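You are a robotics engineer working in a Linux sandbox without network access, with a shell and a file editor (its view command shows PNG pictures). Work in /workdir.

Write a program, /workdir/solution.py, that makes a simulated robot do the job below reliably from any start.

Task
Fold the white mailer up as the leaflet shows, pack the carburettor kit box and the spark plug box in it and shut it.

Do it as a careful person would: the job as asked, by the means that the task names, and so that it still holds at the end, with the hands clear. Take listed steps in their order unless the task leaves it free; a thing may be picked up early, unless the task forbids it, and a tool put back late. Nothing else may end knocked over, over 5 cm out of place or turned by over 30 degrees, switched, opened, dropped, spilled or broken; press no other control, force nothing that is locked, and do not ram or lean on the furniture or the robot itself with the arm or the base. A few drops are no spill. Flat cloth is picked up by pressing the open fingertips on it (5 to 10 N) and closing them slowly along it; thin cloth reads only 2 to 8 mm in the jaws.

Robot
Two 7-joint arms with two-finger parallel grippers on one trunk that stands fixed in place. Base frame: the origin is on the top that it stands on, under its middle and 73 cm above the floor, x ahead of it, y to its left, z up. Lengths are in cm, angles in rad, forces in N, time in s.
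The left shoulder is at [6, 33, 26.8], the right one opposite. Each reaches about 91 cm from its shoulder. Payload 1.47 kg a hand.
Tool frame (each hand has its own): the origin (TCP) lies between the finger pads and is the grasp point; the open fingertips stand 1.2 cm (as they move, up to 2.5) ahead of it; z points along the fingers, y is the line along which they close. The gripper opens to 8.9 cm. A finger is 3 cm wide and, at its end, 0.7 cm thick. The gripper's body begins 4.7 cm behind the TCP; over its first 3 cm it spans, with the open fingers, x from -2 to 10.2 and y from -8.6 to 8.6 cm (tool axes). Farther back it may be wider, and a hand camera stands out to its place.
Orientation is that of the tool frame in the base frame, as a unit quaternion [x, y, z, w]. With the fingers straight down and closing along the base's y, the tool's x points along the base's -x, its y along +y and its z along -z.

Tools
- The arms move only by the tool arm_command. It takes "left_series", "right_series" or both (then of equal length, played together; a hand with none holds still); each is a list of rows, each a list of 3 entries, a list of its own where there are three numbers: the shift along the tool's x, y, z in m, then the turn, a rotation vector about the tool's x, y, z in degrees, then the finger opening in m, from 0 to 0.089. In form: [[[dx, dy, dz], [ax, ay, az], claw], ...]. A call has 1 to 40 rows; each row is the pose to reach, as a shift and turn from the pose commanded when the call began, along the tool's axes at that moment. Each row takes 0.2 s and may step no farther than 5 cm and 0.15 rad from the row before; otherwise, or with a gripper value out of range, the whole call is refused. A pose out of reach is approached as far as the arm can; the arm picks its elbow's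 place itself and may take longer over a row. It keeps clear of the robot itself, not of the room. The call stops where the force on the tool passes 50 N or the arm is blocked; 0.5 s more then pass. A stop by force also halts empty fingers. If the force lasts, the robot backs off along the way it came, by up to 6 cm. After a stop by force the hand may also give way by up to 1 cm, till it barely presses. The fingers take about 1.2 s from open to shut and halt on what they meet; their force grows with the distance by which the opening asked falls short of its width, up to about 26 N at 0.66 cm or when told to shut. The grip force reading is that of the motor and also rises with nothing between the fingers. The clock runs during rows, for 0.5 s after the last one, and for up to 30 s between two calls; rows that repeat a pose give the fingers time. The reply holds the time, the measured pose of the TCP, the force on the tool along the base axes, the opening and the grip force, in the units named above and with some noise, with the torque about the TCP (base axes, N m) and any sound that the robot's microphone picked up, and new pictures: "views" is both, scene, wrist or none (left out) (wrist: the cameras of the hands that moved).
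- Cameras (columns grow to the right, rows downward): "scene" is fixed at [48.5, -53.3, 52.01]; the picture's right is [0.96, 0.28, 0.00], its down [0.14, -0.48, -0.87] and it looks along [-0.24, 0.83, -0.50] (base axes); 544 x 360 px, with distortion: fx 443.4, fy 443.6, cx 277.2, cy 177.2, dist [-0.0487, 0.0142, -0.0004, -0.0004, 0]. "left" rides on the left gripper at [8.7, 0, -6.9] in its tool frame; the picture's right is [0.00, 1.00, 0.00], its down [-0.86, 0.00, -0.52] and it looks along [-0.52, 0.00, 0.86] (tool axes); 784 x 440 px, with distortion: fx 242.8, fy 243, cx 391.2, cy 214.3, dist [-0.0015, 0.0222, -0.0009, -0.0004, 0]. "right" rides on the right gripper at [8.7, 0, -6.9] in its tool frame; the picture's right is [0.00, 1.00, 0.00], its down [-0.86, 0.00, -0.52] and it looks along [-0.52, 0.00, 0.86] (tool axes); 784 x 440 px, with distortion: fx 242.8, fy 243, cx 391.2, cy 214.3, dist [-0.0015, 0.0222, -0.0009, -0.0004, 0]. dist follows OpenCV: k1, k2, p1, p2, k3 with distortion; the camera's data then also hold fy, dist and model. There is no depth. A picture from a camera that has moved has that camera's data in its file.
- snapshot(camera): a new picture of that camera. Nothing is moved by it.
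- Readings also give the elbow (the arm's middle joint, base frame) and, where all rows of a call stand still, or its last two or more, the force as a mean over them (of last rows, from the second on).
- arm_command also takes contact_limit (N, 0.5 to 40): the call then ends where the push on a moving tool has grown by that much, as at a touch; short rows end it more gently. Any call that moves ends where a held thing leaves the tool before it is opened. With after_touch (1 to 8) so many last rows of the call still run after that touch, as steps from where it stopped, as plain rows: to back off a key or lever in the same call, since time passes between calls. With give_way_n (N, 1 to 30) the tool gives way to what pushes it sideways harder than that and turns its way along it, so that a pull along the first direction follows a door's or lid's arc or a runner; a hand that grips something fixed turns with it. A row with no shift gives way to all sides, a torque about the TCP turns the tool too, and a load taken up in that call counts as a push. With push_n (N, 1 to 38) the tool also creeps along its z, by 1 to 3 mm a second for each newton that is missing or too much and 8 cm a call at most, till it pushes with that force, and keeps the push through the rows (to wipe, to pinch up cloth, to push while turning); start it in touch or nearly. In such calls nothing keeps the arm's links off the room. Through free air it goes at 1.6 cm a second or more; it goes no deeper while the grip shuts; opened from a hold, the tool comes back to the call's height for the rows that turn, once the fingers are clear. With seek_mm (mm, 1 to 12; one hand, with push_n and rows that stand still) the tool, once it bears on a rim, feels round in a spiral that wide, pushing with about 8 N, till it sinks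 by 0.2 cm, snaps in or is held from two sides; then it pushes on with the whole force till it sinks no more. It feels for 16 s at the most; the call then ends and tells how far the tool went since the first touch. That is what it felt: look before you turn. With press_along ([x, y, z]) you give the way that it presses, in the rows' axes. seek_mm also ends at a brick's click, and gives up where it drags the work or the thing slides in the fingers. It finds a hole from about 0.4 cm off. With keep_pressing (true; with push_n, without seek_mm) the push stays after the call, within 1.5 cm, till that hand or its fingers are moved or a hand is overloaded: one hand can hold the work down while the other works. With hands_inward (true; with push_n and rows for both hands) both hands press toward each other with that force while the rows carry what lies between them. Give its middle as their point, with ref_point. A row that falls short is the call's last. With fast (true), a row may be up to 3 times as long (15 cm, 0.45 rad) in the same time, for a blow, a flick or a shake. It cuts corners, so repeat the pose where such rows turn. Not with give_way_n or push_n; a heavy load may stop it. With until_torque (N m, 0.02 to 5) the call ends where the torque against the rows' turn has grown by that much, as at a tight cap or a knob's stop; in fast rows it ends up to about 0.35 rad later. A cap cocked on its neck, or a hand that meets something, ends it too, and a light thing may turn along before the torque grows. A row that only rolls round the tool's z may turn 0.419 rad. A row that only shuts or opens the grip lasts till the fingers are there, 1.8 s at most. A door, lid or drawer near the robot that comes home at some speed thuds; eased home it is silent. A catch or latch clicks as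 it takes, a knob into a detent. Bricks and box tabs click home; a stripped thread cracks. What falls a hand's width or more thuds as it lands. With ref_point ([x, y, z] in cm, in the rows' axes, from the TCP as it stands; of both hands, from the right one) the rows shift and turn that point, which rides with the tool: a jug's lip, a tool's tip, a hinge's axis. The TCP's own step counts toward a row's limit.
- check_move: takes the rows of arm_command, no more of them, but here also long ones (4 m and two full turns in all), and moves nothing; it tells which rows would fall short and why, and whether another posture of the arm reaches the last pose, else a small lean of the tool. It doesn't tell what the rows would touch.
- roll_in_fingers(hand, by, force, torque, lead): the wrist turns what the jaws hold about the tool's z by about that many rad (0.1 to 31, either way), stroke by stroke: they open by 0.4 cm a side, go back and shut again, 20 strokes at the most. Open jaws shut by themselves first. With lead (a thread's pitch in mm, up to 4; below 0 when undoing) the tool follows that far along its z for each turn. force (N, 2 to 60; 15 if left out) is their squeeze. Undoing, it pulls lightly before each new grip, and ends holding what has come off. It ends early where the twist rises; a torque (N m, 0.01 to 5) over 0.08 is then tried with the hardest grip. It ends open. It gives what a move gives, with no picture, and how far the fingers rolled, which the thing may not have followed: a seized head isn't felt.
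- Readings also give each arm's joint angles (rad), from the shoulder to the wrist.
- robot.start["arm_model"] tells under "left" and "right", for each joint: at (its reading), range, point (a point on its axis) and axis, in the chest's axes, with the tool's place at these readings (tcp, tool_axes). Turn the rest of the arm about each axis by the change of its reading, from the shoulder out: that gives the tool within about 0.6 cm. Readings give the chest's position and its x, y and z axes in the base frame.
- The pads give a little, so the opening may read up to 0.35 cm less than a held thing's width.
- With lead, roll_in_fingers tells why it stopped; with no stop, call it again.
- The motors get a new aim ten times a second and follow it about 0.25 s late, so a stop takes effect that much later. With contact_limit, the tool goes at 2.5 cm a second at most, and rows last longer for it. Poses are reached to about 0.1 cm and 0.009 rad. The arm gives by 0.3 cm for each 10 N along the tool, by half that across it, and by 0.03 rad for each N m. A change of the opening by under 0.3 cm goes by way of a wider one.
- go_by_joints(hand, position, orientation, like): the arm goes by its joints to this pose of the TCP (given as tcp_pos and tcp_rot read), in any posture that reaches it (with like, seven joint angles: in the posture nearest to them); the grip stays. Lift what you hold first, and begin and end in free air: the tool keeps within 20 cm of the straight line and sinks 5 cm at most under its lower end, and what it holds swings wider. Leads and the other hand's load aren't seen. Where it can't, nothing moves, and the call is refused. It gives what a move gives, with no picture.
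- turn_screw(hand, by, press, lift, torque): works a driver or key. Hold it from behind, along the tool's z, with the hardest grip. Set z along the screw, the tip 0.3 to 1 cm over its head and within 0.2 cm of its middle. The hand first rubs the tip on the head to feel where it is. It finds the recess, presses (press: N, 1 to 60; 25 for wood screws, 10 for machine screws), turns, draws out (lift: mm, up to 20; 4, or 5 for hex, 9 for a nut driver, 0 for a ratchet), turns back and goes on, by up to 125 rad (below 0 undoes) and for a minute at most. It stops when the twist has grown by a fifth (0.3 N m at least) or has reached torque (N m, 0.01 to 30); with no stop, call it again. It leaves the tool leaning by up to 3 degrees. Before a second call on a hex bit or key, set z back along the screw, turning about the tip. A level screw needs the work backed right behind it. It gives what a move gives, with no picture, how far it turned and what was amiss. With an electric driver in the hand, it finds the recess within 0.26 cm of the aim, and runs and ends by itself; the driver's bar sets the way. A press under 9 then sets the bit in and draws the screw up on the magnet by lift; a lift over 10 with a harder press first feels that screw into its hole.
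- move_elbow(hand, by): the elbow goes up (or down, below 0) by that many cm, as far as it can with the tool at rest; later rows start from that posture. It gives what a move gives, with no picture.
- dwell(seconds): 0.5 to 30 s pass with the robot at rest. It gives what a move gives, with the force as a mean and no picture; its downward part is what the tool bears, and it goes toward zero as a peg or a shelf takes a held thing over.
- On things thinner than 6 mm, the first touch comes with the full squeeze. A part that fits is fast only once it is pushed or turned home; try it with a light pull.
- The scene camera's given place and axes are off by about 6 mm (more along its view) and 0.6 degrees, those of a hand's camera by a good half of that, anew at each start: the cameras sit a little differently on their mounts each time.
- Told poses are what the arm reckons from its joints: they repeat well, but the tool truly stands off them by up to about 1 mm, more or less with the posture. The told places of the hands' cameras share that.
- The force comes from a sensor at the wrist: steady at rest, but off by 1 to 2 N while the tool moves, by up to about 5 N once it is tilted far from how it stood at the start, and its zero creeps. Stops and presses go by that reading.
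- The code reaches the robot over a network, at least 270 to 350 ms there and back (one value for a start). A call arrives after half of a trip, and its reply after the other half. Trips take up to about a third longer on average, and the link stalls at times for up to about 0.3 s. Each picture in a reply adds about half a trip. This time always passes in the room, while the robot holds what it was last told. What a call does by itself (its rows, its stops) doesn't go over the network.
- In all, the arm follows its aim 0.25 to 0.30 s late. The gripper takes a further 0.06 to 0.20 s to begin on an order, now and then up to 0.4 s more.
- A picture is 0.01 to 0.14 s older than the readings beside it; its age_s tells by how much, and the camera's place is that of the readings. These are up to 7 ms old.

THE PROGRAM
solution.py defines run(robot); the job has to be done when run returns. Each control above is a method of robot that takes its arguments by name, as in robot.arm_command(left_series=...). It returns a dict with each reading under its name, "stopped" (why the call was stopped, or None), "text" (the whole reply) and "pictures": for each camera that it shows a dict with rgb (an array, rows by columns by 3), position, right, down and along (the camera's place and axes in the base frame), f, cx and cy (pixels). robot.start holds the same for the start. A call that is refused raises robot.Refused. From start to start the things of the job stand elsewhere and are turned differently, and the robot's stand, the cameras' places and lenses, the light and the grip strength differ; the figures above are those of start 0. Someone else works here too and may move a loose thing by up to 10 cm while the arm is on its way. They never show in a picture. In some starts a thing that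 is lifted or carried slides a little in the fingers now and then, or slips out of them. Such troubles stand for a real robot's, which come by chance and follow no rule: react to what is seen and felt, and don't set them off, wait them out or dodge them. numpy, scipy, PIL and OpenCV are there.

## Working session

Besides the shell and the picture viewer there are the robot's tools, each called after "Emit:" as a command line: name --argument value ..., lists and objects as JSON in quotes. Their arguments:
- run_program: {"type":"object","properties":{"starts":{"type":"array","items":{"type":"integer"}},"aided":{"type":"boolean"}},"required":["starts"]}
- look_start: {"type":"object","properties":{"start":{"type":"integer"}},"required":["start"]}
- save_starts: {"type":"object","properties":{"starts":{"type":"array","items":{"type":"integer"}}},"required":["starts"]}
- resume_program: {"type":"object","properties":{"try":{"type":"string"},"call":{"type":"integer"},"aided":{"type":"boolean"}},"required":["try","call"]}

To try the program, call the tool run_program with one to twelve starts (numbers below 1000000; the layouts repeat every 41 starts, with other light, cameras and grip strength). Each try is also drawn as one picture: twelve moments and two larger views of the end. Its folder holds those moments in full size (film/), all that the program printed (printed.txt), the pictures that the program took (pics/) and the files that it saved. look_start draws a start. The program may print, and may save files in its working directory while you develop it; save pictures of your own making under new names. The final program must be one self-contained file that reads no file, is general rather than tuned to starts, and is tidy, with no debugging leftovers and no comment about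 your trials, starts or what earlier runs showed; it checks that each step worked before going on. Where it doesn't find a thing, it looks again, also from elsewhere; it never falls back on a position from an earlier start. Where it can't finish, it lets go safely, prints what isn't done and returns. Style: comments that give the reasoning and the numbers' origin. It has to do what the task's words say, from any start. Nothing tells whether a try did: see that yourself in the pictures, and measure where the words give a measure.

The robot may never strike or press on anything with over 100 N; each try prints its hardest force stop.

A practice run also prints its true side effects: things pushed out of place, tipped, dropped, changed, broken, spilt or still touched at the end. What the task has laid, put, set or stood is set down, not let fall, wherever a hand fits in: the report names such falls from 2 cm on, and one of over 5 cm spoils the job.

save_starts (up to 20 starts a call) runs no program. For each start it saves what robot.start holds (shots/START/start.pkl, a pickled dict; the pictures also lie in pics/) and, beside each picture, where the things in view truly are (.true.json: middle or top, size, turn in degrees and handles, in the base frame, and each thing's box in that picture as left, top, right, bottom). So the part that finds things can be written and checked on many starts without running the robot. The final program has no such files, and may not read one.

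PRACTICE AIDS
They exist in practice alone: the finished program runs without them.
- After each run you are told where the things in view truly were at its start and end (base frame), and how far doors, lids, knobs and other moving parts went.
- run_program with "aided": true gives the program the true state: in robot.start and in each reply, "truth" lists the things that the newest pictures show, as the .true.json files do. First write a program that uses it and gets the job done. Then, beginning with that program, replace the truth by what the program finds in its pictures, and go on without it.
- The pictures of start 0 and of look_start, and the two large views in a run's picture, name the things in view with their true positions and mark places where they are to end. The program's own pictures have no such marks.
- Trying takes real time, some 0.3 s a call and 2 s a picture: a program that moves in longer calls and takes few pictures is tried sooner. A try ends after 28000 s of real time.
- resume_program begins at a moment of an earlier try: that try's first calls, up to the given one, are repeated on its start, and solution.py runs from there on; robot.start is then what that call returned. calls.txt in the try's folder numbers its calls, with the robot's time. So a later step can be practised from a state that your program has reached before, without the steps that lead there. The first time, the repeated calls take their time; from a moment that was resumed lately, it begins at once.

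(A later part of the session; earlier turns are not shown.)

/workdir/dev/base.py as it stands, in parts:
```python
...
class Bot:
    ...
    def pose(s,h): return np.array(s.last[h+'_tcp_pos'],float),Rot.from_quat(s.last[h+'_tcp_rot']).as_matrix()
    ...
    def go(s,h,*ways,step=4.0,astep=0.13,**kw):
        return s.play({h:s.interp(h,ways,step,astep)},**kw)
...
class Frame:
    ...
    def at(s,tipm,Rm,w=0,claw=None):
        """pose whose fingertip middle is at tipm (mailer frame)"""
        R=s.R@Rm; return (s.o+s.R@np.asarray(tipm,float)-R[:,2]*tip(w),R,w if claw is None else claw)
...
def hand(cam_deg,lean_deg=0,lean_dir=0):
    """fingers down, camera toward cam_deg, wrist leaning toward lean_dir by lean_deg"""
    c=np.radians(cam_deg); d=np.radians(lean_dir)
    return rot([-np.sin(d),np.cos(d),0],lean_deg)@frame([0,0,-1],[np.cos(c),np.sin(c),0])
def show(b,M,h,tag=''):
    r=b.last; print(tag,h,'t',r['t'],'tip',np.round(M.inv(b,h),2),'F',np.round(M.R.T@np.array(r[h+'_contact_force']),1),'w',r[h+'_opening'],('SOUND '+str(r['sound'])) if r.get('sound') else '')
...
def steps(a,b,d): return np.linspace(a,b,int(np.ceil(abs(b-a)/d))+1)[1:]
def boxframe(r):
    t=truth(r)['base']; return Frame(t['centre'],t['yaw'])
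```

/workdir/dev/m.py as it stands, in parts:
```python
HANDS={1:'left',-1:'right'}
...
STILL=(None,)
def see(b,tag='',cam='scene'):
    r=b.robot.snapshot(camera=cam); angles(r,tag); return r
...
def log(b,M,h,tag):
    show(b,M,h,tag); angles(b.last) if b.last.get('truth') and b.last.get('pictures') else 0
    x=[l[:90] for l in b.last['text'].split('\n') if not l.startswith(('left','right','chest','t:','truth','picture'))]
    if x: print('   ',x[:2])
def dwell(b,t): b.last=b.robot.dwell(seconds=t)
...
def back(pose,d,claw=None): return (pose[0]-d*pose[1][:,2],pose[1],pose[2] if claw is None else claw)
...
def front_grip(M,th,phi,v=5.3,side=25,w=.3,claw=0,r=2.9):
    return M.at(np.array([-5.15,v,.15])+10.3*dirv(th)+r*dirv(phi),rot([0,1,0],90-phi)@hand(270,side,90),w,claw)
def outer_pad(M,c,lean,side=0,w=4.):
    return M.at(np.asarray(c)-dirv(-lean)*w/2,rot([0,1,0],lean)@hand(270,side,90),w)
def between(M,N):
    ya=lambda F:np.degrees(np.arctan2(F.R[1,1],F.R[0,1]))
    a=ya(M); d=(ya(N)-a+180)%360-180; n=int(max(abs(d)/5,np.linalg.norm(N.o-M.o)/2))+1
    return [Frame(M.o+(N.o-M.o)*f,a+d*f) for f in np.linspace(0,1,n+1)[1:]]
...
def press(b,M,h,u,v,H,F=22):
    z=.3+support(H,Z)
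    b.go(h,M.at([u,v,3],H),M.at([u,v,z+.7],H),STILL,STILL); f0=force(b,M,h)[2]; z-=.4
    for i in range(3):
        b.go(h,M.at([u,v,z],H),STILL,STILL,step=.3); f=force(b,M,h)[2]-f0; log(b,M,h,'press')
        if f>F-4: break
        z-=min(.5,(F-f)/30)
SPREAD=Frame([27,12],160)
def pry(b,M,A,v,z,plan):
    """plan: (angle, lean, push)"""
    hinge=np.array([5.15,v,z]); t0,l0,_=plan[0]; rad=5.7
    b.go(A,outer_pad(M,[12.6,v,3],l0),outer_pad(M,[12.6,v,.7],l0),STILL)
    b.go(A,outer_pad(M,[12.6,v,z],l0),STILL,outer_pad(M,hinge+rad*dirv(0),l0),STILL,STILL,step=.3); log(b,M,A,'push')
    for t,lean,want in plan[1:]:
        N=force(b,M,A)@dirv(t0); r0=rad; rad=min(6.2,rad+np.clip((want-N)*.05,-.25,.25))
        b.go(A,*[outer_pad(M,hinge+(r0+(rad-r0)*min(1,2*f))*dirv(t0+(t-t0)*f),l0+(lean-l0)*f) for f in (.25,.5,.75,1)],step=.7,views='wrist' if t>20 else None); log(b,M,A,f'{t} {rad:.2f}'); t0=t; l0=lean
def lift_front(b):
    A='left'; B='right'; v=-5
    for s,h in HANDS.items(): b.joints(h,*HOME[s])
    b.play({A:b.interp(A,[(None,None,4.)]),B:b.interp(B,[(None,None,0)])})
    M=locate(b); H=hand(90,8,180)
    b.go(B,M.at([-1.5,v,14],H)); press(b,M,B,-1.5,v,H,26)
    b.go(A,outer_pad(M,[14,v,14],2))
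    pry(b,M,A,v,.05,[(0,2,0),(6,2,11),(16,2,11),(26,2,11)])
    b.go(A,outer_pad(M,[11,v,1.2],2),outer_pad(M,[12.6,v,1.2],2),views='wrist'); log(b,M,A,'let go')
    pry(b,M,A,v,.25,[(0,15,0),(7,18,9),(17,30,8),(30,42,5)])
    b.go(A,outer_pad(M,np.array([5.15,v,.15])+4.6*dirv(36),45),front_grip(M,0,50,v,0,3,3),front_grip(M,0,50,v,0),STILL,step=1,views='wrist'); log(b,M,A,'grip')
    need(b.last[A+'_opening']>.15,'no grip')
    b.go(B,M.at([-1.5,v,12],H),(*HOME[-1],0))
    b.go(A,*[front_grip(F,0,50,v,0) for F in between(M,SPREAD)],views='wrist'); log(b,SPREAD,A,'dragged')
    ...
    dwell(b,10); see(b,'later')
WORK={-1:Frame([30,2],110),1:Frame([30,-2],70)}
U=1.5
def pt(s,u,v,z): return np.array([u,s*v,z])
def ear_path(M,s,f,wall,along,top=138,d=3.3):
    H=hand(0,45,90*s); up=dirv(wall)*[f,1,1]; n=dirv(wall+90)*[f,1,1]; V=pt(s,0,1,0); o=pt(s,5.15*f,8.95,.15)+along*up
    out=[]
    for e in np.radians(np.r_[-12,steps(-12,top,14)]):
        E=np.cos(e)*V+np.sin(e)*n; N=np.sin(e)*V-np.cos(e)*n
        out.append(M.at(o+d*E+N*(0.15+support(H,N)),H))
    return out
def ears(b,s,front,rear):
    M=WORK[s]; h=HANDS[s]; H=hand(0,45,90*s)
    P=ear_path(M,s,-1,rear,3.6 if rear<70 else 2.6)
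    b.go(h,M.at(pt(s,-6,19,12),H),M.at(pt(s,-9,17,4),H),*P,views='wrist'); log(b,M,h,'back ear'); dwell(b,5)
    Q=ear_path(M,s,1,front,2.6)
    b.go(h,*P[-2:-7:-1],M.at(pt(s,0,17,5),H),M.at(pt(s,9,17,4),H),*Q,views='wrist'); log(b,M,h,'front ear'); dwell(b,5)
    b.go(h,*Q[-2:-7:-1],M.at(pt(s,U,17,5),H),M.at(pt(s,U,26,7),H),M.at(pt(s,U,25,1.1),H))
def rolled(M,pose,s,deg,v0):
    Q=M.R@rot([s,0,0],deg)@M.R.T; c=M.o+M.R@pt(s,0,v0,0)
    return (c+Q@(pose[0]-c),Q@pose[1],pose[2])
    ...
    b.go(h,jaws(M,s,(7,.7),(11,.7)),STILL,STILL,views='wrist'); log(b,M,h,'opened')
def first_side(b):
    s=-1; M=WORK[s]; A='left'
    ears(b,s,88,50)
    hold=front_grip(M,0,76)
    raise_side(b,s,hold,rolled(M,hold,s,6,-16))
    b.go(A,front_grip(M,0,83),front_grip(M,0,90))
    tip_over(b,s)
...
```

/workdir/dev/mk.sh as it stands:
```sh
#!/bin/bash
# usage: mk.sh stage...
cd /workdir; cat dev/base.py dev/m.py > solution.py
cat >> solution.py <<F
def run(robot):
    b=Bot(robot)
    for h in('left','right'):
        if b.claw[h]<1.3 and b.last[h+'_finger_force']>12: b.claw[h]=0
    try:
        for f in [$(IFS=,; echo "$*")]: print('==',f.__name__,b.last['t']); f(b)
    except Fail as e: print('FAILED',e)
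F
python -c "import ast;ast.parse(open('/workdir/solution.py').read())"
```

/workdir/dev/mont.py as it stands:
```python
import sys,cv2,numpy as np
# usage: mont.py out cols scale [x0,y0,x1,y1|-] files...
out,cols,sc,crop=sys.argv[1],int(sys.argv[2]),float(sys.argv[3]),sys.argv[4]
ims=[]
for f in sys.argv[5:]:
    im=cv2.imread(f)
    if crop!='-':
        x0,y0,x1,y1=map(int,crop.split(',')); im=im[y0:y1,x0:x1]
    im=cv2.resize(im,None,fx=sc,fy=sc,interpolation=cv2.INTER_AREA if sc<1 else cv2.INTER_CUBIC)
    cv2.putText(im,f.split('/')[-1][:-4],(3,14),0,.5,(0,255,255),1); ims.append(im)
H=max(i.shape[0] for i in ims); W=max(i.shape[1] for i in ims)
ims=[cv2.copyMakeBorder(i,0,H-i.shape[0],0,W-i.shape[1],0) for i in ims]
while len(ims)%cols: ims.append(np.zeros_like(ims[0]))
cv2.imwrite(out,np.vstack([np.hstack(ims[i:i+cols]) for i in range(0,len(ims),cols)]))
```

Emit:
run_program --starts '[31]' --aided true

```text
start 31: the program ran to its end; ended at 50 s after 21 calls; force stops 0; side effects: mailer is still touched; picture: runs/035_start31/film.png
truly, at the start (base frame, cm): white mailer middle [23.3, 5.2, 0.2], turned 119.0 degrees; carburettor kit box middle [17.3, 37.9, 0.9], turned -52.0 degrees; white mailer inside top [23.0, 5.0, 0.3], turned 119.0 degrees; spark plug box middle [25.9, -34.3, 1.1], turned -84.0 degrees; white mailer left front ear middle [35.9, -0.7, 0.2], turned to -0.0 degrees (shut 90.0, open 0.0); white mailer left inner wall middle [32.8, -11.7, 0.2], turned to -0.0 degrees (shut 90.0, open 0.0); white mailer left wall top middle [31.1, -8.8, 0.2], turned to -0.0 degrees (shut 90.0, open 0.0); blue t-shirt middle [-3.3, 65.3, 4.8], its own corners (two of the hem, then the upper outer ends) [[-12.7, 64.4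, 0.8], [-2.2, 67.2, 0.6], [-11.3, 52.4, 1.6], [-10.2, 71.2, 0.5]], the middle of its top edge [7.7, 62.0, 0.9], 12% lying open; white mailer left outer wall middle [29.4, -5.7, 0.2], turned to -0.0 degrees (shut 90.0, open 0.0); washing basket middle [-2.5, 63.0, 4.3], turned 90.0 degrees; white mailer front wall middle [30.5, 9.2, 0.2], turned to 0.0 degrees (shut 90.0, open 0.0); white mailer left back ear middle [21.7, -8.6, 0.2], turned to 0.0 degrees (shut 90.0, open 0.0); white mailer back wall middle [16.1, 1.1, 0.2], turned to -0.0 degrees (shut 90.0, open 0.0); white mailer left lid wing middle [14.1, -12.0, 0.2], turned to 0.0 degrees (shut 90.0, open 0.0); white mailer right front ear middle [24.9, 19.0, 0.2], turned to -0.0 degrees (shut 90.0, open 0.0)
truly, at the end (base frame, cm): white mailer middle [23.4, 5.3, 0.2], turned 119.0 degrees; carburettor kit box middle [17.3, 37.9, 0.9], turned -52.0 degrees; white mailer inside top [23.0, 5.1, 0.3], turned 119.0 degrees; spark plug box middle [25.9, -34.3, 1.1], turned -84.0 degrees; white mailer front wall middle [30.6, 9.4, 0.2], turned to 0.0 degrees (shut 90.0, open 0.0); white mailer left front ear middle [36.0, -0.5, 0.2], turned to 0.0 degrees (shut 90.0, open 0.0); white mailer left outer wall middle [29.5, -5.6, 0.2], turned to 0.0 degrees (shut 90.0, open 0.0); white mailer back wall middle [16.1, 1.2, 0.2], turned to 0.0 degrees (shut 90.0, open 0.0); white mailer left back ear middle [21.8, -8.5, 0.2], turned to 0.0 degrees (shut 90.0, open 0.0); white mailer left wall top middle [31.2, -8.6, 0.2], turned to -0.0 degrees (shut 90.0, open 0.0); white mailer left inner wall middle [32.9, -11.6, 0.2], turned to -0.0 degrees (shut 90.0, open 0.0); white mailer lid middle [9.0, -2.8, 0.2], turned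 to -0.0 degrees (shut 90.0, open 0.0); white mailer left lid wing middle [14.2, -11.9, 0.2], turned to 0.0 degrees (shut 90.0, open 0.0); white mailer right front ear middle [24.9, 19.1, 0.2], turned to -0.0 degrees (shut 90.0, open 0.0); white mailer right back ear middle [10.7, 11.1, 0.2], turned to 0.0 degrees (shut 90.0, open 0.0); white mailer right outer wall middle [17.2, 16.2, 0.2], turned to 0.0 degrees (shut 90.0, open 0.0)
truly, parts that move: white mailer left front ear turns from 90 (shut) to 0 (open) degrees: -0 at the start, -0 to -0 on the way, 0 at the end; white mailer left inner wall turns from 90 (shut) to 0 (open) degrees: -0 at the start, -0 to -0 on the way, -0 at the end; white mailer left wall top turns from 90 (shut) to 0 (open) degrees: -0 at the start, -0 to -0 on the way, -0 at the end; white mailer left outer wall turns from 90 (shut) to 0 (open) degrees: -0 at the start, -0 to -0 on the way, 0 at the end; white mailer front wall turns from 90 (shut) to 0 (open) degrees: 0 at the start, 0 to 0 on the way, 0 at the end; white mailer left back ear turns from 90 (shut) to 0 (open) degrees: 0 at the start, 0 to 0 on the way, 0 at the end; white mailer back wall turns from 90 (shut) to 0 (open) degrees: -0 at the start, -0 to -0 on the way, 0 at the end; white mailer left lid wing turns from 90 (shut) to 0 (open) degrees: 0 at the start, 0 to 0 on the way, 0 at the end
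== lift_front 0.0
locate |  | [23.3, 5.2, 0.2] 119.0 tilt 0
press right t 18.4 tip [-1.45 -4.98  0.32] F [-1.7 -2.3  9.1] w 0.0 
press right t 20.0 tip [-1.44 -4.97  0.28] F [-7.4 -6.3 24.9] w 0.0 
push left t 29.6 tip [ 9.34 -5.1   0.35] F [8.6 2.  4.5] w 3.95 
6 5.82 left t 31.2 tip [ 9.13 -4.98  0.69] F [ 4.7 -0.8 -0.8] w 3.91 
16 6.07 left t 33.0 tip [ 9.01 -5.04  1.81] F [ 0.1  0.3 -0.5] w 3.95 
26 6.20 left t 34.7 tip [ 8.86 -4.99  2.77] F [ 3.5 -0.3 -2.4] w 3.91 
 |  | [23.3, 5.3, 0.2] 119.0 tilt 0
let go left t 36.2 tip [10.64 -4.98  1.32] F [0.  0.2 0. ] w 3.99 
 |  | [23.3, 5.3, 0.2] 119.0 tilt 0
push left t 41.1 tip [ 9.01 -5.07  0.94] F [ 1.2 -0.9  2.6] w 3.99 
7 5.95 left t 42.8 tip [ 9.2  -5.01  1.56] F [-0.7 -0.4  0.3] w 3.99 
17 6.20 left t 44.5 tip [ 9.4  -5.06  3.08] F [-0.9 -0.5  0.2] w 3.99 
30 6.20 left t 46.2 tip [ 9.11 -4.98  4.75] F [-0.6 -0.6  0.3] w 3.99 
 |  | [23.4, 5.3, 0.2] 119.0 tilt 0
grip left t 49.8 tip [ 7.08 -5.03  2.46] F [-0.6 -0.9  0.7] w 0.0 
 |  | [23.4, 5.3, 0.2] 119.0 tilt 0
FAILED no grip
```

```bash
cd /workdir && python - <<'E'
s=open('dev/m.py').read()
s=s.replace("np.clip((want-N)*.05,-.25,.25)","np.clip((N-want)*.05,-.25,.25)")
s=s.replace("def outer_pad(M,c,lean,side=0,w=4.)","def outer_pad(M,c,lean,side=0,w=3.2)").replace("[(None,None,4.)]","[(None,None,3.2)]")
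s=s.replace("H=hand(90,8,180)","H=hand(90,10,180)").replace("M.at([-1.5,v,14],H)); press(b,M,B,-1.5,v,H,26)","M.at([-2,v,14],H)); press(b,M,B,-2,v,H,28)").replace("M.at([-1.5,v,12],H)","M.at([-2,v,12],H)")
s=s.replace("outer_pad(M,[14,v,14],2)","outer_pad(M,[14,v,14],6)").replace("[(0,2,0),(6,2,11),(16,2,11),(26,2,11)]","[(0,6,0),(6,6,11),(16,6,11),(26,6,11)]").replace("outer_pad(M,[11,v,1.2],2),outer_pad(M,[12.6,v,1.2],2)","outer_pad(M,[11.2,v,1.6],10),outer_pad(M,[12.6,v,1.6],15)")
open('dev/m.py','w').write(s)
E
dev/mk.sh lift_front fold_back
```

```text
(no output)
```

Emit:
run_program --starts '[31]' --aided true

```text
start 31: the program ran to its end; ended at 129 s after 38 calls; force stops 0; side effects: mailer front is still touched; picture: runs/036_start31/film.png
truly, at the start (base frame, cm): white mailer middle [23.3, 5.2, 0.2], turned 119.0 degrees; carburettor kit box middle [17.3, 37.9, 0.9], turned -52.0 degrees; white mailer inside top [23.0, 5.0, 0.3], turned 119.0 degrees; spark plug box middle [25.9, -34.3, 1.1], turned -84.0 degrees; white mailer left front ear middle [35.9, -0.7, 0.2], turned to -0.0 degrees (shut 90.0, open 0.0); white mailer left inner wall middle [32.8, -11.7, 0.2], turned to -0.0 degrees (shut 90.0, open 0.0); white mailer left wall top middle [31.1, -8.8, 0.2], turned to -0.0 degrees (shut 90.0, open 0.0); blue t-shirt middle [-3.3, 65.3, 4.8], its own corners (two of the hem, then the upper outer ends) [[-12.7, 64.4, 0.8], [-2.2, 67.2, 0.6], [-11.3, 52.4, 1.6], [-10.2, 71.2, 0.5]], the middle of its top edge [7.7, 62.0, 0.9], 12% lying open; white mailer left outer wall middle [29.4, -5.7, 0.2], turned to -0.0 degrees (shut 90.0, open 0.0); washing basket middle [-2.5, 63.0, 4.3], turned 90.0 degrees;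 white mailer front wall middle [30.5, 9.2, 0.2], turned to 0.0 degrees (shut 90.0, open 0.0); white mailer left back ear middle [21.7, -8.6, 0.2], turned to 0.0 degrees (shut 90.0, open 0.0); white mailer back wall middle [16.1, 1.1, 0.2], turned to -0.0 degrees (shut 90.0, open 0.0); white mailer left lid wing middle [14.1, -12.0, 0.2], turned to 0.0 degrees (shut 90.0, open 0.0); white mailer right front ear middle [24.9, 19.0, 0.2], turned to -0.0 degrees (shut 90.0, open 0.0)
truly, at the end (base frame, cm): white mailer middle [26.8, 12.1, 0.2], turned 160.0 degrees; carburettor kit box middle [17.3, 37.9, 0.9], turned -52.0 degrees; white mailer inside top [26.6, 11.7, 0.3], turned 160.0 degrees; spark plug box middle [25.9, -34.3, 1.1], turned -84.0 degrees; white mailer front wall middle [29.3, 18.8, 2.5], turned to 49.1 degrees (shut 90.0, open 0.0); white mailer left front ear middle [39.8, 14.8, 2.4], turned to 0.0 degrees (shut 90.0, open 0.0); white mailer left outer wall middle [38.5, 7.7, 0.2], turned to 0.8 degrees (shut 90.0, open 0.0); white mailer left wall top middle [41.7, 6.5, 0.2], turned to -0.0 degrees (shut 90.0, open 0.0); white mailer back wall middle [24.6, 6.2, 3.1], turned to 69.9 degrees (shut 90.0, open 0.0); white mailer left back ear middle [35.2, 2.4, 3.0], turned to 0.9 degrees (shut 90.0, open 0.0); white mailer right front ear middle [18.7, 22.7, 2.5], turned to -0.0 degrees (shut 90.0, open 0.0); white mailer left inner wall middle [44.9, 5.3, 0.3], turned to -0.0 degrees (shut 90.0, open 0.0); white mailer lid middle [23.6, 3.6, 10.8], turned to 0.1 degrees (shut 90.0, open 0.0); white mailer left lid wing middle [33.5, 0.0, 10.8], turned to 0.8 degrees (shut 90.0, open 0.0); white mailer right outer wall middle [15.0, 16.4, 0.2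], turned to -0.0 degrees (shut 90.0, open 0.0); white mailer right back ear middle [14.1, 10.2, 3.0], turned to 0.0 degrees (shut 90.0, open 0.0)
truly, parts that move: white mailer left front ear turns from 90 (shut) to 0 (open) degrees: -0 at the start, -0 to -0 on the way, 0 at the end; white mailer left inner wall turns from 90 (shut) to 0 (open) degrees: -0 at the start, -0 to -0 on the way, -0 at the end; white mailer left wall top turns from 90 (shut) to 0 (open) degrees: -0 at the start, -0 to -0 on the way, -0 at the end; white mailer left outer wall turns from 90 (shut) to 0 (open) degrees: -0 at the start, -3.1 to 1.1 on the way, 0.8 at the end; white mailer front wall turns from 90 (shut) to 0 (open) degrees: 0 at the start, -21.8 to 49.6 on the way, 49.1 at the end; white mailer left back ear turns from 90 (shut) to 0 (open) degrees: 0 at the start, -2.4 to 0.9 on the way, 0.9 at the end; white mailer back wall turns from 90 (shut) to 0 (open) degrees: -0 at the start, -0 to 139.5 on the way, 69.9 at the end; white mailer left lid wing turns from 90 (shut) to 0 (open) degrees: 0 at the start, 0 to 0.8 on the way, 0.8 at the end
== lift_front 0.0
locate |  | [23.3, 5.2, 0.2] 119.0 tilt 0
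press right t 18.8 tip [-1.95 -4.95  0.29] F [-2.9 -2.6  9.4] w 0.0 
press right t 20.5 tip [-1.92 -4.93  0.25] F [-8.  -5.8 27.8] w 0.0 
push left t 28.3 tip [ 9.83 -5.02  0.3 ] F [10.4  1.2 -0.3] w 3.31 
6 5.67 left t 30.0 tip [ 9.76 -5.01  0.92] F [10.8  1.  -0.9] w 3.34 
16 5.65 left t 31.7 tip [ 9.59 -5.01  1.84] F [10.2  1.  -1.6] w 3.31 
26 5.57 left t 33.3 tip [ 9.21 -5.01  2.78] F [11.6  1.7  0.3] w 3.34 
 | fw=24 | [23.3, 5.3, 0.2] 119.0 tilt 0
let go left t 34.8 tip [11.   -5.03  2.04] F [ 0.1 -0.3 -0.1] w 3.15 
 | fw=8 | [23.3, 5.3, 0.2] 119.0 tilt 0
push left t 39.6 tip [ 9.72 -5.    0.79] F [6.3 1.  0.8] w 3.27 
7 5.56 left t 41.3 tip [ 9.59 -5.02  1.52] F [6.9 1.5 0.5] w 3.27 
17 5.51 left t 43.0 tip [ 9.32 -5.03  2.7 ] F [ 5.  -0.  -1.6] w 3.23 
30 5.48 left t 44.7 tip [ 8.95 -5.01  4.02] F [ 2.9 -0.8 -1.9] w 3.23 
 | fw=33 | [23.3, 5.3, 0.2] 119.0 tilt 0
grip left t 47.8 tip [ 7.22 -5.01  2.45] F [ 2.3 -0.4  2.2] w 0.3 
 | fw=50 | [23.3, 5.3, 0.2] 119.0 tilt 0
dragged left t 55.8 tip [ 7.08 -5.02  2.44] F [-1.7 -0.2  1.8] w 0.27 
 | fw=49 | [26.9, 12.0, 0.2] 160.0 tilt 0
== fold_back 55.8
press right t 63.5 tip [-9.51  1.    0.5 ] F [-1.7  2.4  7.4] w 0.0 
press right t 65.0 tip [-9.49  1.01  0.44] F [-3.8  3.  14.7] w 0.0 
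swung left t 69.3 tip [-6.49 -4.91 13.31] F [1.6 5.5 6. ] w 0.3 
 | bw=99 fw=-16 lid=1 low=1 | [24.8, 6.4, 5.2] 160.0 tilt 99
 right t 69.3 tip [-9.47  1.    0.44] F [-3.3  2.6 13.9] w 0.0 
 | bw=99 fw=-16 lid=1 low=1 | [24.8, 6.4, 5.2] 160.0 tilt 99
130 left t 75.7 tip [-13.01  -5.04  11.09] F [-1.1  0.2  5.4] w 0.27 
 | fw=-16 low=-1 bw=128 row=-1 | [23.9, 3.9, 4.2] 160.0 tilt 128
135 left t 77.3 tip [-13.8   -5.02  10.37] F [-0.2  1.8  4.1] w 0.27 
 | fw=-17 low=-1 lid=0 bw=133 | [23.8, 3.7, 3.9] 160.0 tilt 134
140 left t 78.9 tip [-14.58  -5.08   9.68] F [ 1.1 -0.1  7.7] w 0.3 
 | fw=-16 lid=1 low=-2 bw=137 | [23.8, 3.4, 3.7] 160.0 tilt 138
145 left t 80.5 tip [-15.41  -5.08   9.24] F [-0.7  0.6 13.6] w 0.27 
 | fw=-22 lid=5 low=-3 bw=139 lbe=-2 | [23.6, 3.0, 3.8] 160.0 tilt 145
held left t 111.6 tip [-15.4   -5.08   9.22] F [-0.5  0.6 13.3] w 0.27 
held | fw=-22 lid=5 low=-3 bw=140 lbe=-2 | [23.6, 3.1, 3.8] 160.0 tilt 145
laid left t 117.2 tip [ 7.06 -5.    2.4 ] F [-0.6  0.8  4.3] w 0.3 
 | fw=49 low=1 bw=70 lbe=1 llw=1 | [26.7, 12.1, 0.2] 160.0 tilt 0
later | fw=49 low=1 bw=70 lbe=1 llw=1 | [26.8, 12.1, 0.2] 160.0 tilt 0
```

```bash
cd /workdir && cat >> dev/m.py <<'E'
def x_cycle(b):
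    A='left'; M=SPREAD; G=lambda p,**k:front_grip(M,0,p,-5,0,**k); at=50
    for i in range(4):
        if i: b.go(A,*[G(p) for p in steps(at,15 if i<3 else 50,7)]); at=15 if i<3 else 50
        b.go(A,*[G(p) for p in steps(at,120,7)],STILL,STILL,STILL); log(b,M,A,'top'); print(b.last[A+'_ft_torque'])
        if i==3: dwell(b,30); log(b,M,A,'top'); print(b.last[A+'_ft_torque'])
        b.go(A,*[G(p) for p in steps(120,62,7)],STILL,STILL,STILL); print(b.last[A+'_ft_torque'])
        b.go(A,G(62,claw=3),STILL,views='wrist'); log(b,M,A,'free')
        b.go(A,G(62),STILL); at=62
E
dev/mk.sh x_cycle
```

```text
(no output)
```

Emit:
resume_program --try "036_start31" --call 36 --aided true

```text
start 31: the program ran to its end; ended at 201 s after 20 calls; force stops 1, the hardest at 50 N; side effects: mailer front is still touched; picture: runs/037_start31/film.png
truly, at the start (base frame, cm): white mailer middle [23.3, 5.2, 0.2], turned 119.0 degrees; carburettor kit box middle [17.3, 37.9, 0.9], turned -52.0 degrees; white mailer inside top [23.0, 5.0, 0.3], turned 119.0 degrees; spark plug box middle [25.9, -34.3, 1.1], turned -84.0 degrees; white mailer left front ear middle [35.9, -0.7, 0.2], turned to -0.0 degrees (shut 90.0, open 0.0); white mailer left inner wall middle [32.8, -11.7, 0.2], turned to -0.0 degrees (shut 90.0, open 0.0); white mailer left wall top middle [31.1, -8.8, 0.2], turned to -0.0 degrees (shut 90.0, open 0.0); blue t-shirt middle [-3.3, 65.3, 4.8], its own corners (two of the hem, then the upper outer ends) [[-12.7, 64.4, 0.8], [-2.2, 67.2, 0.6], [-11.3, 52.4, 1.6], [-10.2, 71.2, 0.5]], the middle of its top edge [7.7, 62.0, 0.9], 12% lying open; white mailer left outer wall middle [29.4, -5.7, 0.2], turned to -0.0 degrees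 (shut 90.0, open 0.0); washing basket middle [-2.5, 63.0, 4.3], turned 90.0 degrees; white mailer front wall middle [30.5, 9.2, 0.2], turned to 0.0 degrees (shut 90.0, open 0.0); white mailer left back ear middle [21.7, -8.6, 0.2], turned to 0.0 degrees (shut 90.0, open 0.0); white mailer back wall middle [16.1, 1.1, 0.2], turned to -0.0 degrees (shut 90.0, open 0.0); white mailer left lid wing middle [14.1, -12.0, 0.2], turned to 0.0 degrees (shut 90.0, open 0.0); white mailer right front ear middle [24.9, 19.0, 0.2], turned to -0.0 degrees (shut 90.0, open 0.0)
truly, at the end (base frame, cm): white mailer middle [26.1, 12.1, 0.2], turned 159.0 degrees; carburettor kit box middle [17.3, 37.9, 0.9], turned -52.0 degrees; white mailer inside top [26.0, 11.7, 0.3], turned 159.0 degrees; spark plug box middle [25.9, -34.3, 1.1], turned -84.0 degrees; white mailer left front ear middle [39.0, 14.3, 2.8], turned to 0.0 degrees (shut 90.0, open 0.0); white mailer front wall middle [28.5, 18.3, 2.9], turned to 61.2 degrees (shut 90.0, open 0.0); white mailer left outer wall middle [37.8, 7.7, 0.2], turned to 0.2 degrees (shut 90.0, open 0.0); white mailer left wall top middle [41.1, 6.4, 0.2], turned to -0.0 degrees (shut 90.0, open 0.0); white mailer left back ear middle [34.5, 2.4, 3.0], turned to 0.8 degrees (shut 90.0, open 0.0); white mailer back wall middle [24.0, 6.3, 3.2], turned to 71.2 degrees (shut 90.0, open 0.0); white mailer left inner wall middle [44.3, 5.2, 0.2], turned to -0.0 degrees (shut 90.0, open 0.0); white mailer right front ear middle [18.0, 22.3, 2.8], turned to -0.0 degrees (shut 90.0, open 0.0); white mailer left lid wing middle [32.9, 0.2, 10.8], turned to 0.8 degrees (shut 90.0, open 0.0); white mailer lid middle [23.0, 3.9, 10.8], turned to -0.1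 degrees (shut 90.0, open 0.0); white mailer right outer wall middle [14.5, 16.5, 0.2], turned to 0.1 degrees (shut 90.0, open 0.0); white mailer right back ear middle [13.5, 10.4, 3.0], turned to 0.0 degrees (shut 90.0, open 0.0)
truly, parts that move: white mailer left front ear turns from 90 (shut) to 0 (open) degrees: -0 at the start, -0 to -0 on the way, 0 at the end; white mailer left inner wall turns from 90 (shut) to 0 (open) degrees: -0 at the start, -0 to -0 on the way, -0 at the end; white mailer left wall top turns from 90 (shut) to 0 (open) degrees: -0 at the start, -0 to -0 on the way, -0 at the end; white mailer left outer wall turns from 90 (shut) to 0 (open) degrees: -0 at the start, -3.1 to 1.1 on the way, 0.2 at the end; white mailer front wall turns from 90 (shut) to 0 (open) degrees: 0 at the start, -21.8 to 120.8 on the way, 61.2 at the end; white mailer left back ear turns from 90 (shut) to 0 (open) degrees: 0 at the start, -2.4 to 0.9 on the way, 0.8 at the end; white mailer back wall turns from 90 (shut) to 0 (open) degrees: -0 at the start, -0 to 139.5 on the way, 71.2 at the end; white mailer left lid wing turns from 90 (shut) to 0 (open) degrees: 0 at the start, 0 to 0.8 on the way, 0.8 at the end
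== x_cycle 117.2
top left t 121.2 tip [ 3.59 -5.03  2.75] F [2.  0.9 4.5] w 0.3 
[-0.16, -0.28, -0.02]
[-0.15, -0.05, -0.13]
free left t 126.6 tip [ 6.44 -5.05  2.81] F [-0.8 -0.4  0.2] w 3.0 
 | fw=62 low=0 bw=71 lbe=1 llw=1 | [26.6, 12.1, 0.2] 160.0 tilt 0
STOP stopped in row 7 (left hand): the force on the tool passed its limit at 50 N (the readings
top left t 135.7 tip [ 3.54 -5.03  2.82] F [2.2 2.5 4.6] w 0.3 
    ['stops so far: 1, the hardest at 50 N']
[-0.11, -0.21, -0.04]
[-0.15, -0.13, -0.08]
free left t 141.1 tip [ 6.39 -4.99  2.87] F [-0.9 -0.1  0.4] w 3.0 
 | fw=62 bw=72 lbe=1 llw=1 | [26.4, 12.1, 0.2] 159.0 tilt 0
    ['stops so far: 1, the hardest at 50 N']
top left t 150.3 tip [ 3.55 -5.06  2.89] F [1.8 3.5 5.4] w 0.3 
    ['stops so far: 1, the hardest at 50 N']
[-0.19, -0.29, -0.07]
[-0.12, -0.11, -0.06]
free left t 155.7 tip [ 6.5  -5.05  2.93] F [-0.9 -0.2  0.3] w 3.0 
 | fw=62 lbe=1 bw=71 llw=1 | [26.3, 12.2, 0.2] 159.0 tilt 0
    ['stops so far: 1, the hardest at 50 N']
top left t 162.5 tip [ 3.64 -5.06  2.9 ] F [2.5 1.7 5. ] w 0.3 
    ['stops so far: 1, the hardest at 50 N']
[-0.05, -0.33, -0.02]
top left t 193.3 tip [ 3.6  -5.08  2.89] F [1.8 1.6 4.5] w 0.3 
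    ['stops so far: 1, the hardest at 50 N']
[-0.07, -0.38, -0.06]
[-0.11, -0.09, -0.08]
free left t 198.9 tip [ 6.42 -5.05  2.95] F [-1.1  0.  -0.1] w 3.0 
 | fw=61 lbe=1 bw=71 llw=1 | [26.1, 12.1, 0.2] 159.0 tilt 0
    ['stops so far: 1, the hardest at 50 N']
```

```bash
cd /workdir
python - <<'E'
s=open('dev/m.py').read()
s=s[:s.index('def x_cycle')]
a=s.index('def ears('); z=s.index('def rolled')
s=s[:a]+'''def ears(b,s,front,rear):
    M=WORK[s]; h=HANDS[s]; H=hand(0,45,90*s)
    P=ear_path(M,s,-1,rear,2.6)
    b.go(h,M.at(pt(s,-6,20,12),H),M.at(pt(s,-9,17,4),H),*P,views='wrist'); log(b,M,h,'back ear')
    Q=ear_path(M,s,1,front,2.6)
    b.go(h,*P[-2:-7:-1],M.at(pt(s,0,17,5),H),M.at(pt(s,9,17,4),H),*Q,views='wrist'); log(b,M,h,'front ear')
    b.go(h,*Q[-2:-7:-1],M.at(pt(s,U,17,5),H),views='wrist'); log(b,M,h,'ears')
'''+s[z:]
s=s[:s.index('def first_side')]+'''def regrip(b):
    A='left'; M=WORK[-1]; G=lambda p,F=SPREAD,**k:front_grip(F,0,p,-5,0,**k)
    b.go(A,*[G(p) for p in steps(50,112,7)],*[G(p) for p in steps(112,58,7)],*[G(58,F) for F in between(SPREAD,M)])
    b.go(A,G(58,M,w=3,claw=3),STILL,front_grip(M,0,58,w=3,claw=3),front_grip(M,0,58),STILL,*[front_grip(M,0,p) for p in steps(58,90,7)],views='wrist'); log(b,M,A,'regrip')
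def first_ears(b): ears(b,-1,90,70)
def ear_grip(M,u,z,vin=8.8,vout=9.1,claw=0): return M.at(pt(-1,u,(vin+vout)/2,z),hand(0,20,0),vout-vin,claw)
def clasp(b):
    B='right'; M=WORK[-1]; u=-1.3; z=2.8
    b.go(B,M.at(pt(-1,2,14,10),hand(0,20,0),5),ear_grip(M,u+2.5,z+6,7.2,12.2,None),STILL,ear_grip(M,u,z,7.2,12.2,None),views='wrist'); log(b,M,B,'straddle')
    b.go(B,ear_grip(M,u,z,7.4,10.6,None),ear_grip(M,u,z,7.8,9.3,None),ear_grip(M,u,z),STILL,views='wrist'); log(b,M,B,'pinched')
    for du,dz in((.4,-.5),(.75,-1),(1,-1.5),(1.1,-1.9)):
        b.go(B,ear_grip(M,u+du,z+dz),STILL,step=.25,views='wrist'); log(b,M,B,dz); show(b,M,'left')
    b.go(B,ear_grip(M,u+1,z-1.45),STILL,step=.25,views='wrist'); log(b,M,B,'eased')
    p=front_grip(M,0,89,w=2.5,claw=2.5)
    b.go('left',p,STILL,back(p,9),views='both'); log(b,M,B,'released')
    dwell(b,20); see(b,'later','right')
'''
open('dev/m.py','w').write(s)
E
dev/mk.sh regrip first_ears clasp
```

```text
(no output)
```

Emit:
resume_program --try "036_start31" --call 36 --aided true

```text
start 31: the program ran to its end; ended at 182 s after 15 calls; force stops 0; side effects: mailer left front ear is still touched; mailer left back ear is still touched; picture: runs/038_start31/film.png
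truly, at the start (base frame, cm): white mailer middle [23.3, 5.2, 0.2], turned 119.0 degrees; carburettor kit box middle [17.3, 37.9, 0.9], turned -52.0 degrees; white mailer inside top [23.0, 5.0, 0.3], turned 119.0 degrees; spark plug box middle [25.9, -34.3, 1.1], turned -84.0 degrees; white mailer left front ear middle [35.9, -0.7, 0.2], turned to -0.0 degrees (shut 90.0, open 0.0); white mailer left inner wall middle [32.8, -11.7, 0.2], turned to -0.0 degrees (shut 90.0, open 0.0); white mailer left wall top middle [31.1, -8.8, 0.2], turned to -0.0 degrees (shut 90.0, open 0.0); blue t-shirt middle [-3.3, 65.3, 4.8], its own corners (two of the hem, then the upper outer ends) [[-12.7, 64.4, 0.8], [-2.2, 67.2, 0.6], [-11.3, 52.4, 1.6], [-10.2, 71.2, 0.5]], the middle of its top edge [7.7, 62.0, 0.9], 12% lying open; white mailer left outer wall middle [29.4, -5.7, 0.2], turned to -0.0 degrees (shut 90.0, open 0.0); washing basket middle [-2.5, 63.0, 4.3], turned 90.0 degrees; white mailer front wall middle [30.5, 9.2, 0.2], turned to 0.0 degrees (shut 90.0, open 0.0); white mailer left back ear middle [21.7, -8.6, 0.2], turned to 0.0 degrees (shut 90.0, open 0.0); white mailer back wall middle [16.1, 1.1, 0.2], turned to -0.0 degrees (shut 90.0, open 0.0); white mailer left lid wing middle [14.1, -12.0, 0.2], turned to 0.0 degrees (shut 90.0, open 0.0); white mailer right front ear middle [24.9, 19.0, 0.2], turned to -0.0 degrees (shut 90.0, open 0.0)
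truly, at the end (base frame, cm): white mailer middle [30.4, 2.3, 0.2], turned 111.0 degrees; white mailer inside top [30.1, 2.2, 0.3], turned 111.0 degrees; spark plug box middle [25.9, -34.3, 1.1], turned -84.0 degrees; white mailer left front ear middle [36.2, -5.2, 3.1], turned to 88.9 degrees (shut 90.0, open 0.0); white mailer left back ear middle [30.8, -7.2, 3.2], turned to 89.0 degrees (shut 90.0, open 0.0); white mailer left outer wall middle [34.8, -9.4, 0.2], turned to 0.7 degrees (shut 90.0, open 0.0); white mailer left wall top middle [36.0, -12.7, 0.2], turned to -0.0 degrees (shut 90.0, open 0.0); white mailer left lid wing middle [29.0, -9.5, 11.4], turned to 0.8 degrees (shut 90.0, open 0.0); white mailer right front ear middle [31.2, 14.6, 3.2], turned to -0.0 degrees (shut 90.0, open 0.0); white mailer front wall middle [35.1, 4.1, 3.3], turned to 92.2 degrees (shut 90.0, open 0.0); white mailer back wall middle [25.5, 0.5, 3.3], turned to 88.2 degrees (shut 90.0, open 0.0); white mailer right lid wing middle [21.6, 10.2, 11.5], turned to 0.1 degrees (shut 90.0, open 0.0); white mailer left inner wall middle [37.2, -15.8, 0.2], turned to -0.0 degrees (shut 90.0, open 0.0); white mailer lid middle [25.3, 0.4, 11.5], turned to 0.0 degrees (shut 90.0, open 0.0); white mailer right outer wall middle [26.1, 14.0, 0.2], turned to 0.0 degrees (shut 90.0, open 0.0); white mailer right back ear middle [21.6, 11.0, 3.2], turned to 0.0 degrees (shut 90.0, open 0.0)
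truly, parts that move: white mailer left front ear turns from 90 (shut) to 0 (open) degrees: -0 at the start, -0 to 125.8 on the way, 88.9 at the end; white mailer left inner wall turns from 90 (shut) to 0 (open) degrees: -0 at the start, -0 to -0 on the way, -0 at the end; white mailer left wall top turns from 90 (shut) to 0 (open) degrees: -0 at the start, -0 to -0 on the way, -0 at the end; white mailer left outer wall turns from 90 (shut) to 0 (open) degrees: -0 at the start, -0 to 0.8 on the way, 0.7 at the end; white mailer front wall turns from 90 (shut) to 0 (open) degrees: 0 at the start, 0 to 92.2 on the way, 92.2 at the end; white mailer left back ear turns from 90 (shut) to 0 (open) degrees: 0 at the start, 0 to 130.6 on the way, 89 at the end; white mailer back wall turns from 90 (shut) to 0 (open) degrees: -0 at the start, -0 to 88.2 on the way, 88.2 at the end; white mailer left lid wing turns from 90 (shut) to 0 (open) degrees: 0 at the start, 0 to 0.8 on the way, 0.8 at the end
== regrip 117.2
regrip left t 130.2 tip [5.17 5.33 2.94] F [-0.9 -0.   0.8] w 0.27 
 | fw=89 bw=72 low=0 lbe=1 | [29.9, 2.4, 0.3] 110.0 tilt 1
== first_ears 130.2
back ear right t 135.8 tip [-2.99 -7.6   3.64] F [-0.6  0.9 -0.2] w 0.0 
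 | lbe=131 fw=89 low=0 llw=1 bw=77 | [29.8, 2.4, 0.2] 110.0 tilt 1
front ear right t 141.5 tip [ 1.76 -7.75  2.57] F [-1.4  0.5 -0.3] w 0.0 
 | lfe=126 lbe=67 fw=89 llw=1 bw=74 | [29.8, 2.4, 0.3] 110.0 tilt 1
ears right t 144.0 tip [  1.5  -17.15   4.91] F [-1.1  2.1 -0.1] w 0.0 
 | fw=89 lfe=65 lbe=67 bw=74 llw=1 | [29.9, 2.3, 0.3] 110.0 tilt 1
== clasp 144.0
straddle right t 147.4 tip [-1.25 -9.8   2.7 ] F [ 0.   0.6 -0.1] w 5.02 
 | lbe=67 lfe=65 fw=89 llw=1 bw=74 | [29.9, 2.3, 0.3] 110.0 tilt 1
pinched right t 149.3 tip [-1.2  -8.92  2.72] F [0.6 3.4 0. ] w 0.3 
 | lbe=88 lfe=88 fw=89 llw=1 bw=74 | [29.9, 2.2, 0.3] 111.0 tilt 1
-0.5 right t 151.2 tip [-0.97 -8.88  2.53] F [-4.4  2.6  9.7] w 0.3 
 | lbe=88 lfe=88 fw=90 llw=1 bw=75 | [30.0, 2.3, 0.2] 111.0 tilt 0
 left t 151.2 tip [5.16 5.3  2.82] F [ 0.9 -1.8 -0.7] w 0.3 
-1 right t 153.0 tip [-0.67 -8.84  2.26] F [-8.1  1.9 16.8] w 0.3 
 | lfe=88 lbe=88 low=0 fw=91 llw=1 bw=79 | [30.1, 2.4, 0.2] 111.0 tilt 0
 left t 153.0 tip [5.21 5.31 2.86] F [ 1.6 -1.  -1.5] w 0.3 
-1.5 right t 154.8 tip [-0.35 -8.83  1.87] F [-8.4  1.5 18.6] w 0.3 
 | lfe=88 lbe=89 low=1 fw=92 llw=1 bw=84 | [30.2, 2.4, 0.3] 111.0 tilt 1
 left t 154.8 tip [5.27 5.31 2.9 ] F [ 2.2 -1.5 -2.3] w 0.3 
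-1.9 right t 156.5 tip [-0.19 -8.8   1.56] F [-7.1  1.5 19.4] w 0.3 
 | lfe=88 lbe=89 low=1 fw=92 llw=1 bw=88 | [30.2, 2.4, 0.3] 111.0 tilt 1
 left t 156.5 tip [5.28 5.31 2.91] F [ 2.2 -1.6 -2.5] w 0.3 
eased right t 158.1 tip [-0.17 -8.85  1.54] F [-1.6  3.6  6.3] w 0.3 
 | lfe=88 lbe=88 low=1 fw=92 llw=1 bw=88 | [30.2, 2.4, 0.3] 111.0 tilt 1
released right t 160.2 tip [-0.15 -8.92  1.54] F [-0.8  2.4  6.2] w 0.3 
 | lfe=88 lbe=89 low=1 llw=1 fw=92 bw=88 | [30.3, 2.3, 0.2] 111.0 tilt 0
later | lfe=89 lbe=89 low=1 llw=1 fw=92 bw=88 | [30.4, 2.3, 0.2] 111.0 tilt 0
```

```bash
cd /workdir; ls runs/038_start31/pics | tail -22; tail -4 runs/038_start31/calls.txt; f=$(ls runs/038_start31/pics/*_right.png); python dev/mont.py /tmp/m.png 2 0.8 - $(ls runs/038_start31/pics/*_right.png | sed -n '5p;6p') $(ls runs/038_start31/pics/*_scene.png | tail -1) $(ls runs/038_start31/pics/*_left.png | tail -1)
```

```text
058_right.json
058_right.png
060_right.json
060_right.png
061_right.json
061_right.png
062_right.json
062_right.png
063_right.json
063_right.png
065_right.json
065_right.png
066_right.json
066_right.png
067_right.json
067_right.png
068_left.json
068_left.png
068_scene.json
068_scene.png
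071_right.json
071_right.png
48 158.1 s arm_command
49 160.2 s arm_command
50 181.3 s dwell
51 181.6 s snapshot
```

View /tmp/m.png

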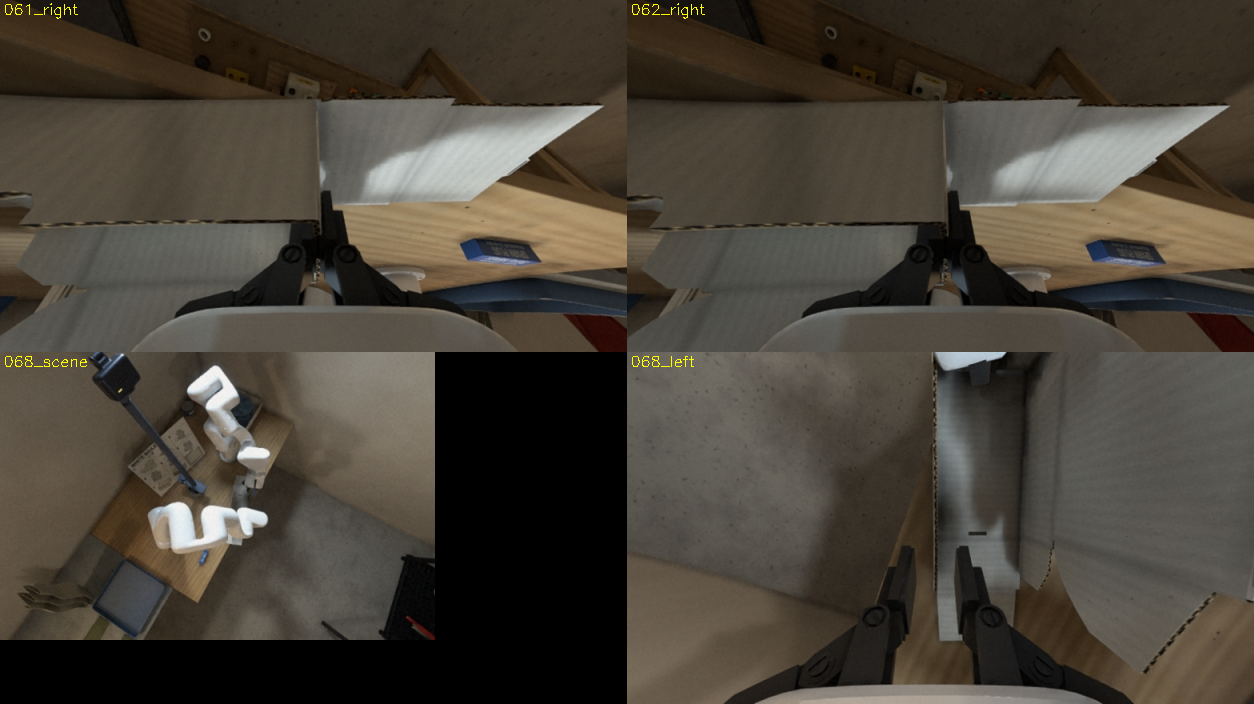

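```bash
cd /workdir && python - <<'E'
s=open('dev/m.py').read()
s=s.replace("def ear_path(M,s,f,wall,along,top=138,d=3.3):\n    H=hand(0,45,90*s)","def ear_path(M,s,f,wall,along,top=150,d=3.5):\n    H=hand(0,48,90*s)")
s=s.replace("WORK={-1:Frame([30,2],110),1:Frame([30,-2],70)}","WORK={-1:Frame([25,5],115),1:Frame([25,-5],65)}")
s+='''def moved(M,N,pose): Q=N.R@M.R.T; return (N.o+Q@(pose[0]-M.o),Q@pose[1],pose[2])
def carry(b,h,M,N,**k):
    p=(*b.cmd[h],b.claw[h]); b.go(h,*[moved(M,F,p) for F in between(M,N)],**k)
def look(b,h): return boxframe(see(b,'look',h))
def bear(b,h,F,most=.6):
    for i in range(3):
        f=b.last[h+'_contact_force'][2]; p,R=b.cmd[h]
        if abs(f-F)<2.5: break
        b.go(h,(p-Z*np.clip((F-f)/30,-most,most),R),STILL,step=.25,views='wrist'); log(b,WORK[1],h,'bear')
def x_side1(b):
    A='left'; B='right'; s=1; M=WORK[1]
    b.go(A,(np.array([34.,22,20]),hand(330,10,90),0))
    carry(b,B,look(b,B),M,views='wrist'); log(b,M,B,'carried')
    for i in range(3):
        p,R=b.cmd[B]; b.go(B,(p-.35*Z+.1*M.R[:,0],R),STILL,step=.25,views='wrist'); log(b,M,B,'down')
        if b.last[B+'_contact_force'][2]>27: break
    bear(b,B,14)
    WORK[1]=M=look(b,B)
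    ears(b,s,91,91)
'''
open('dev/m.py','w').write(s)
E
dev/mk.sh x_side1
```

```text
(no output)
```

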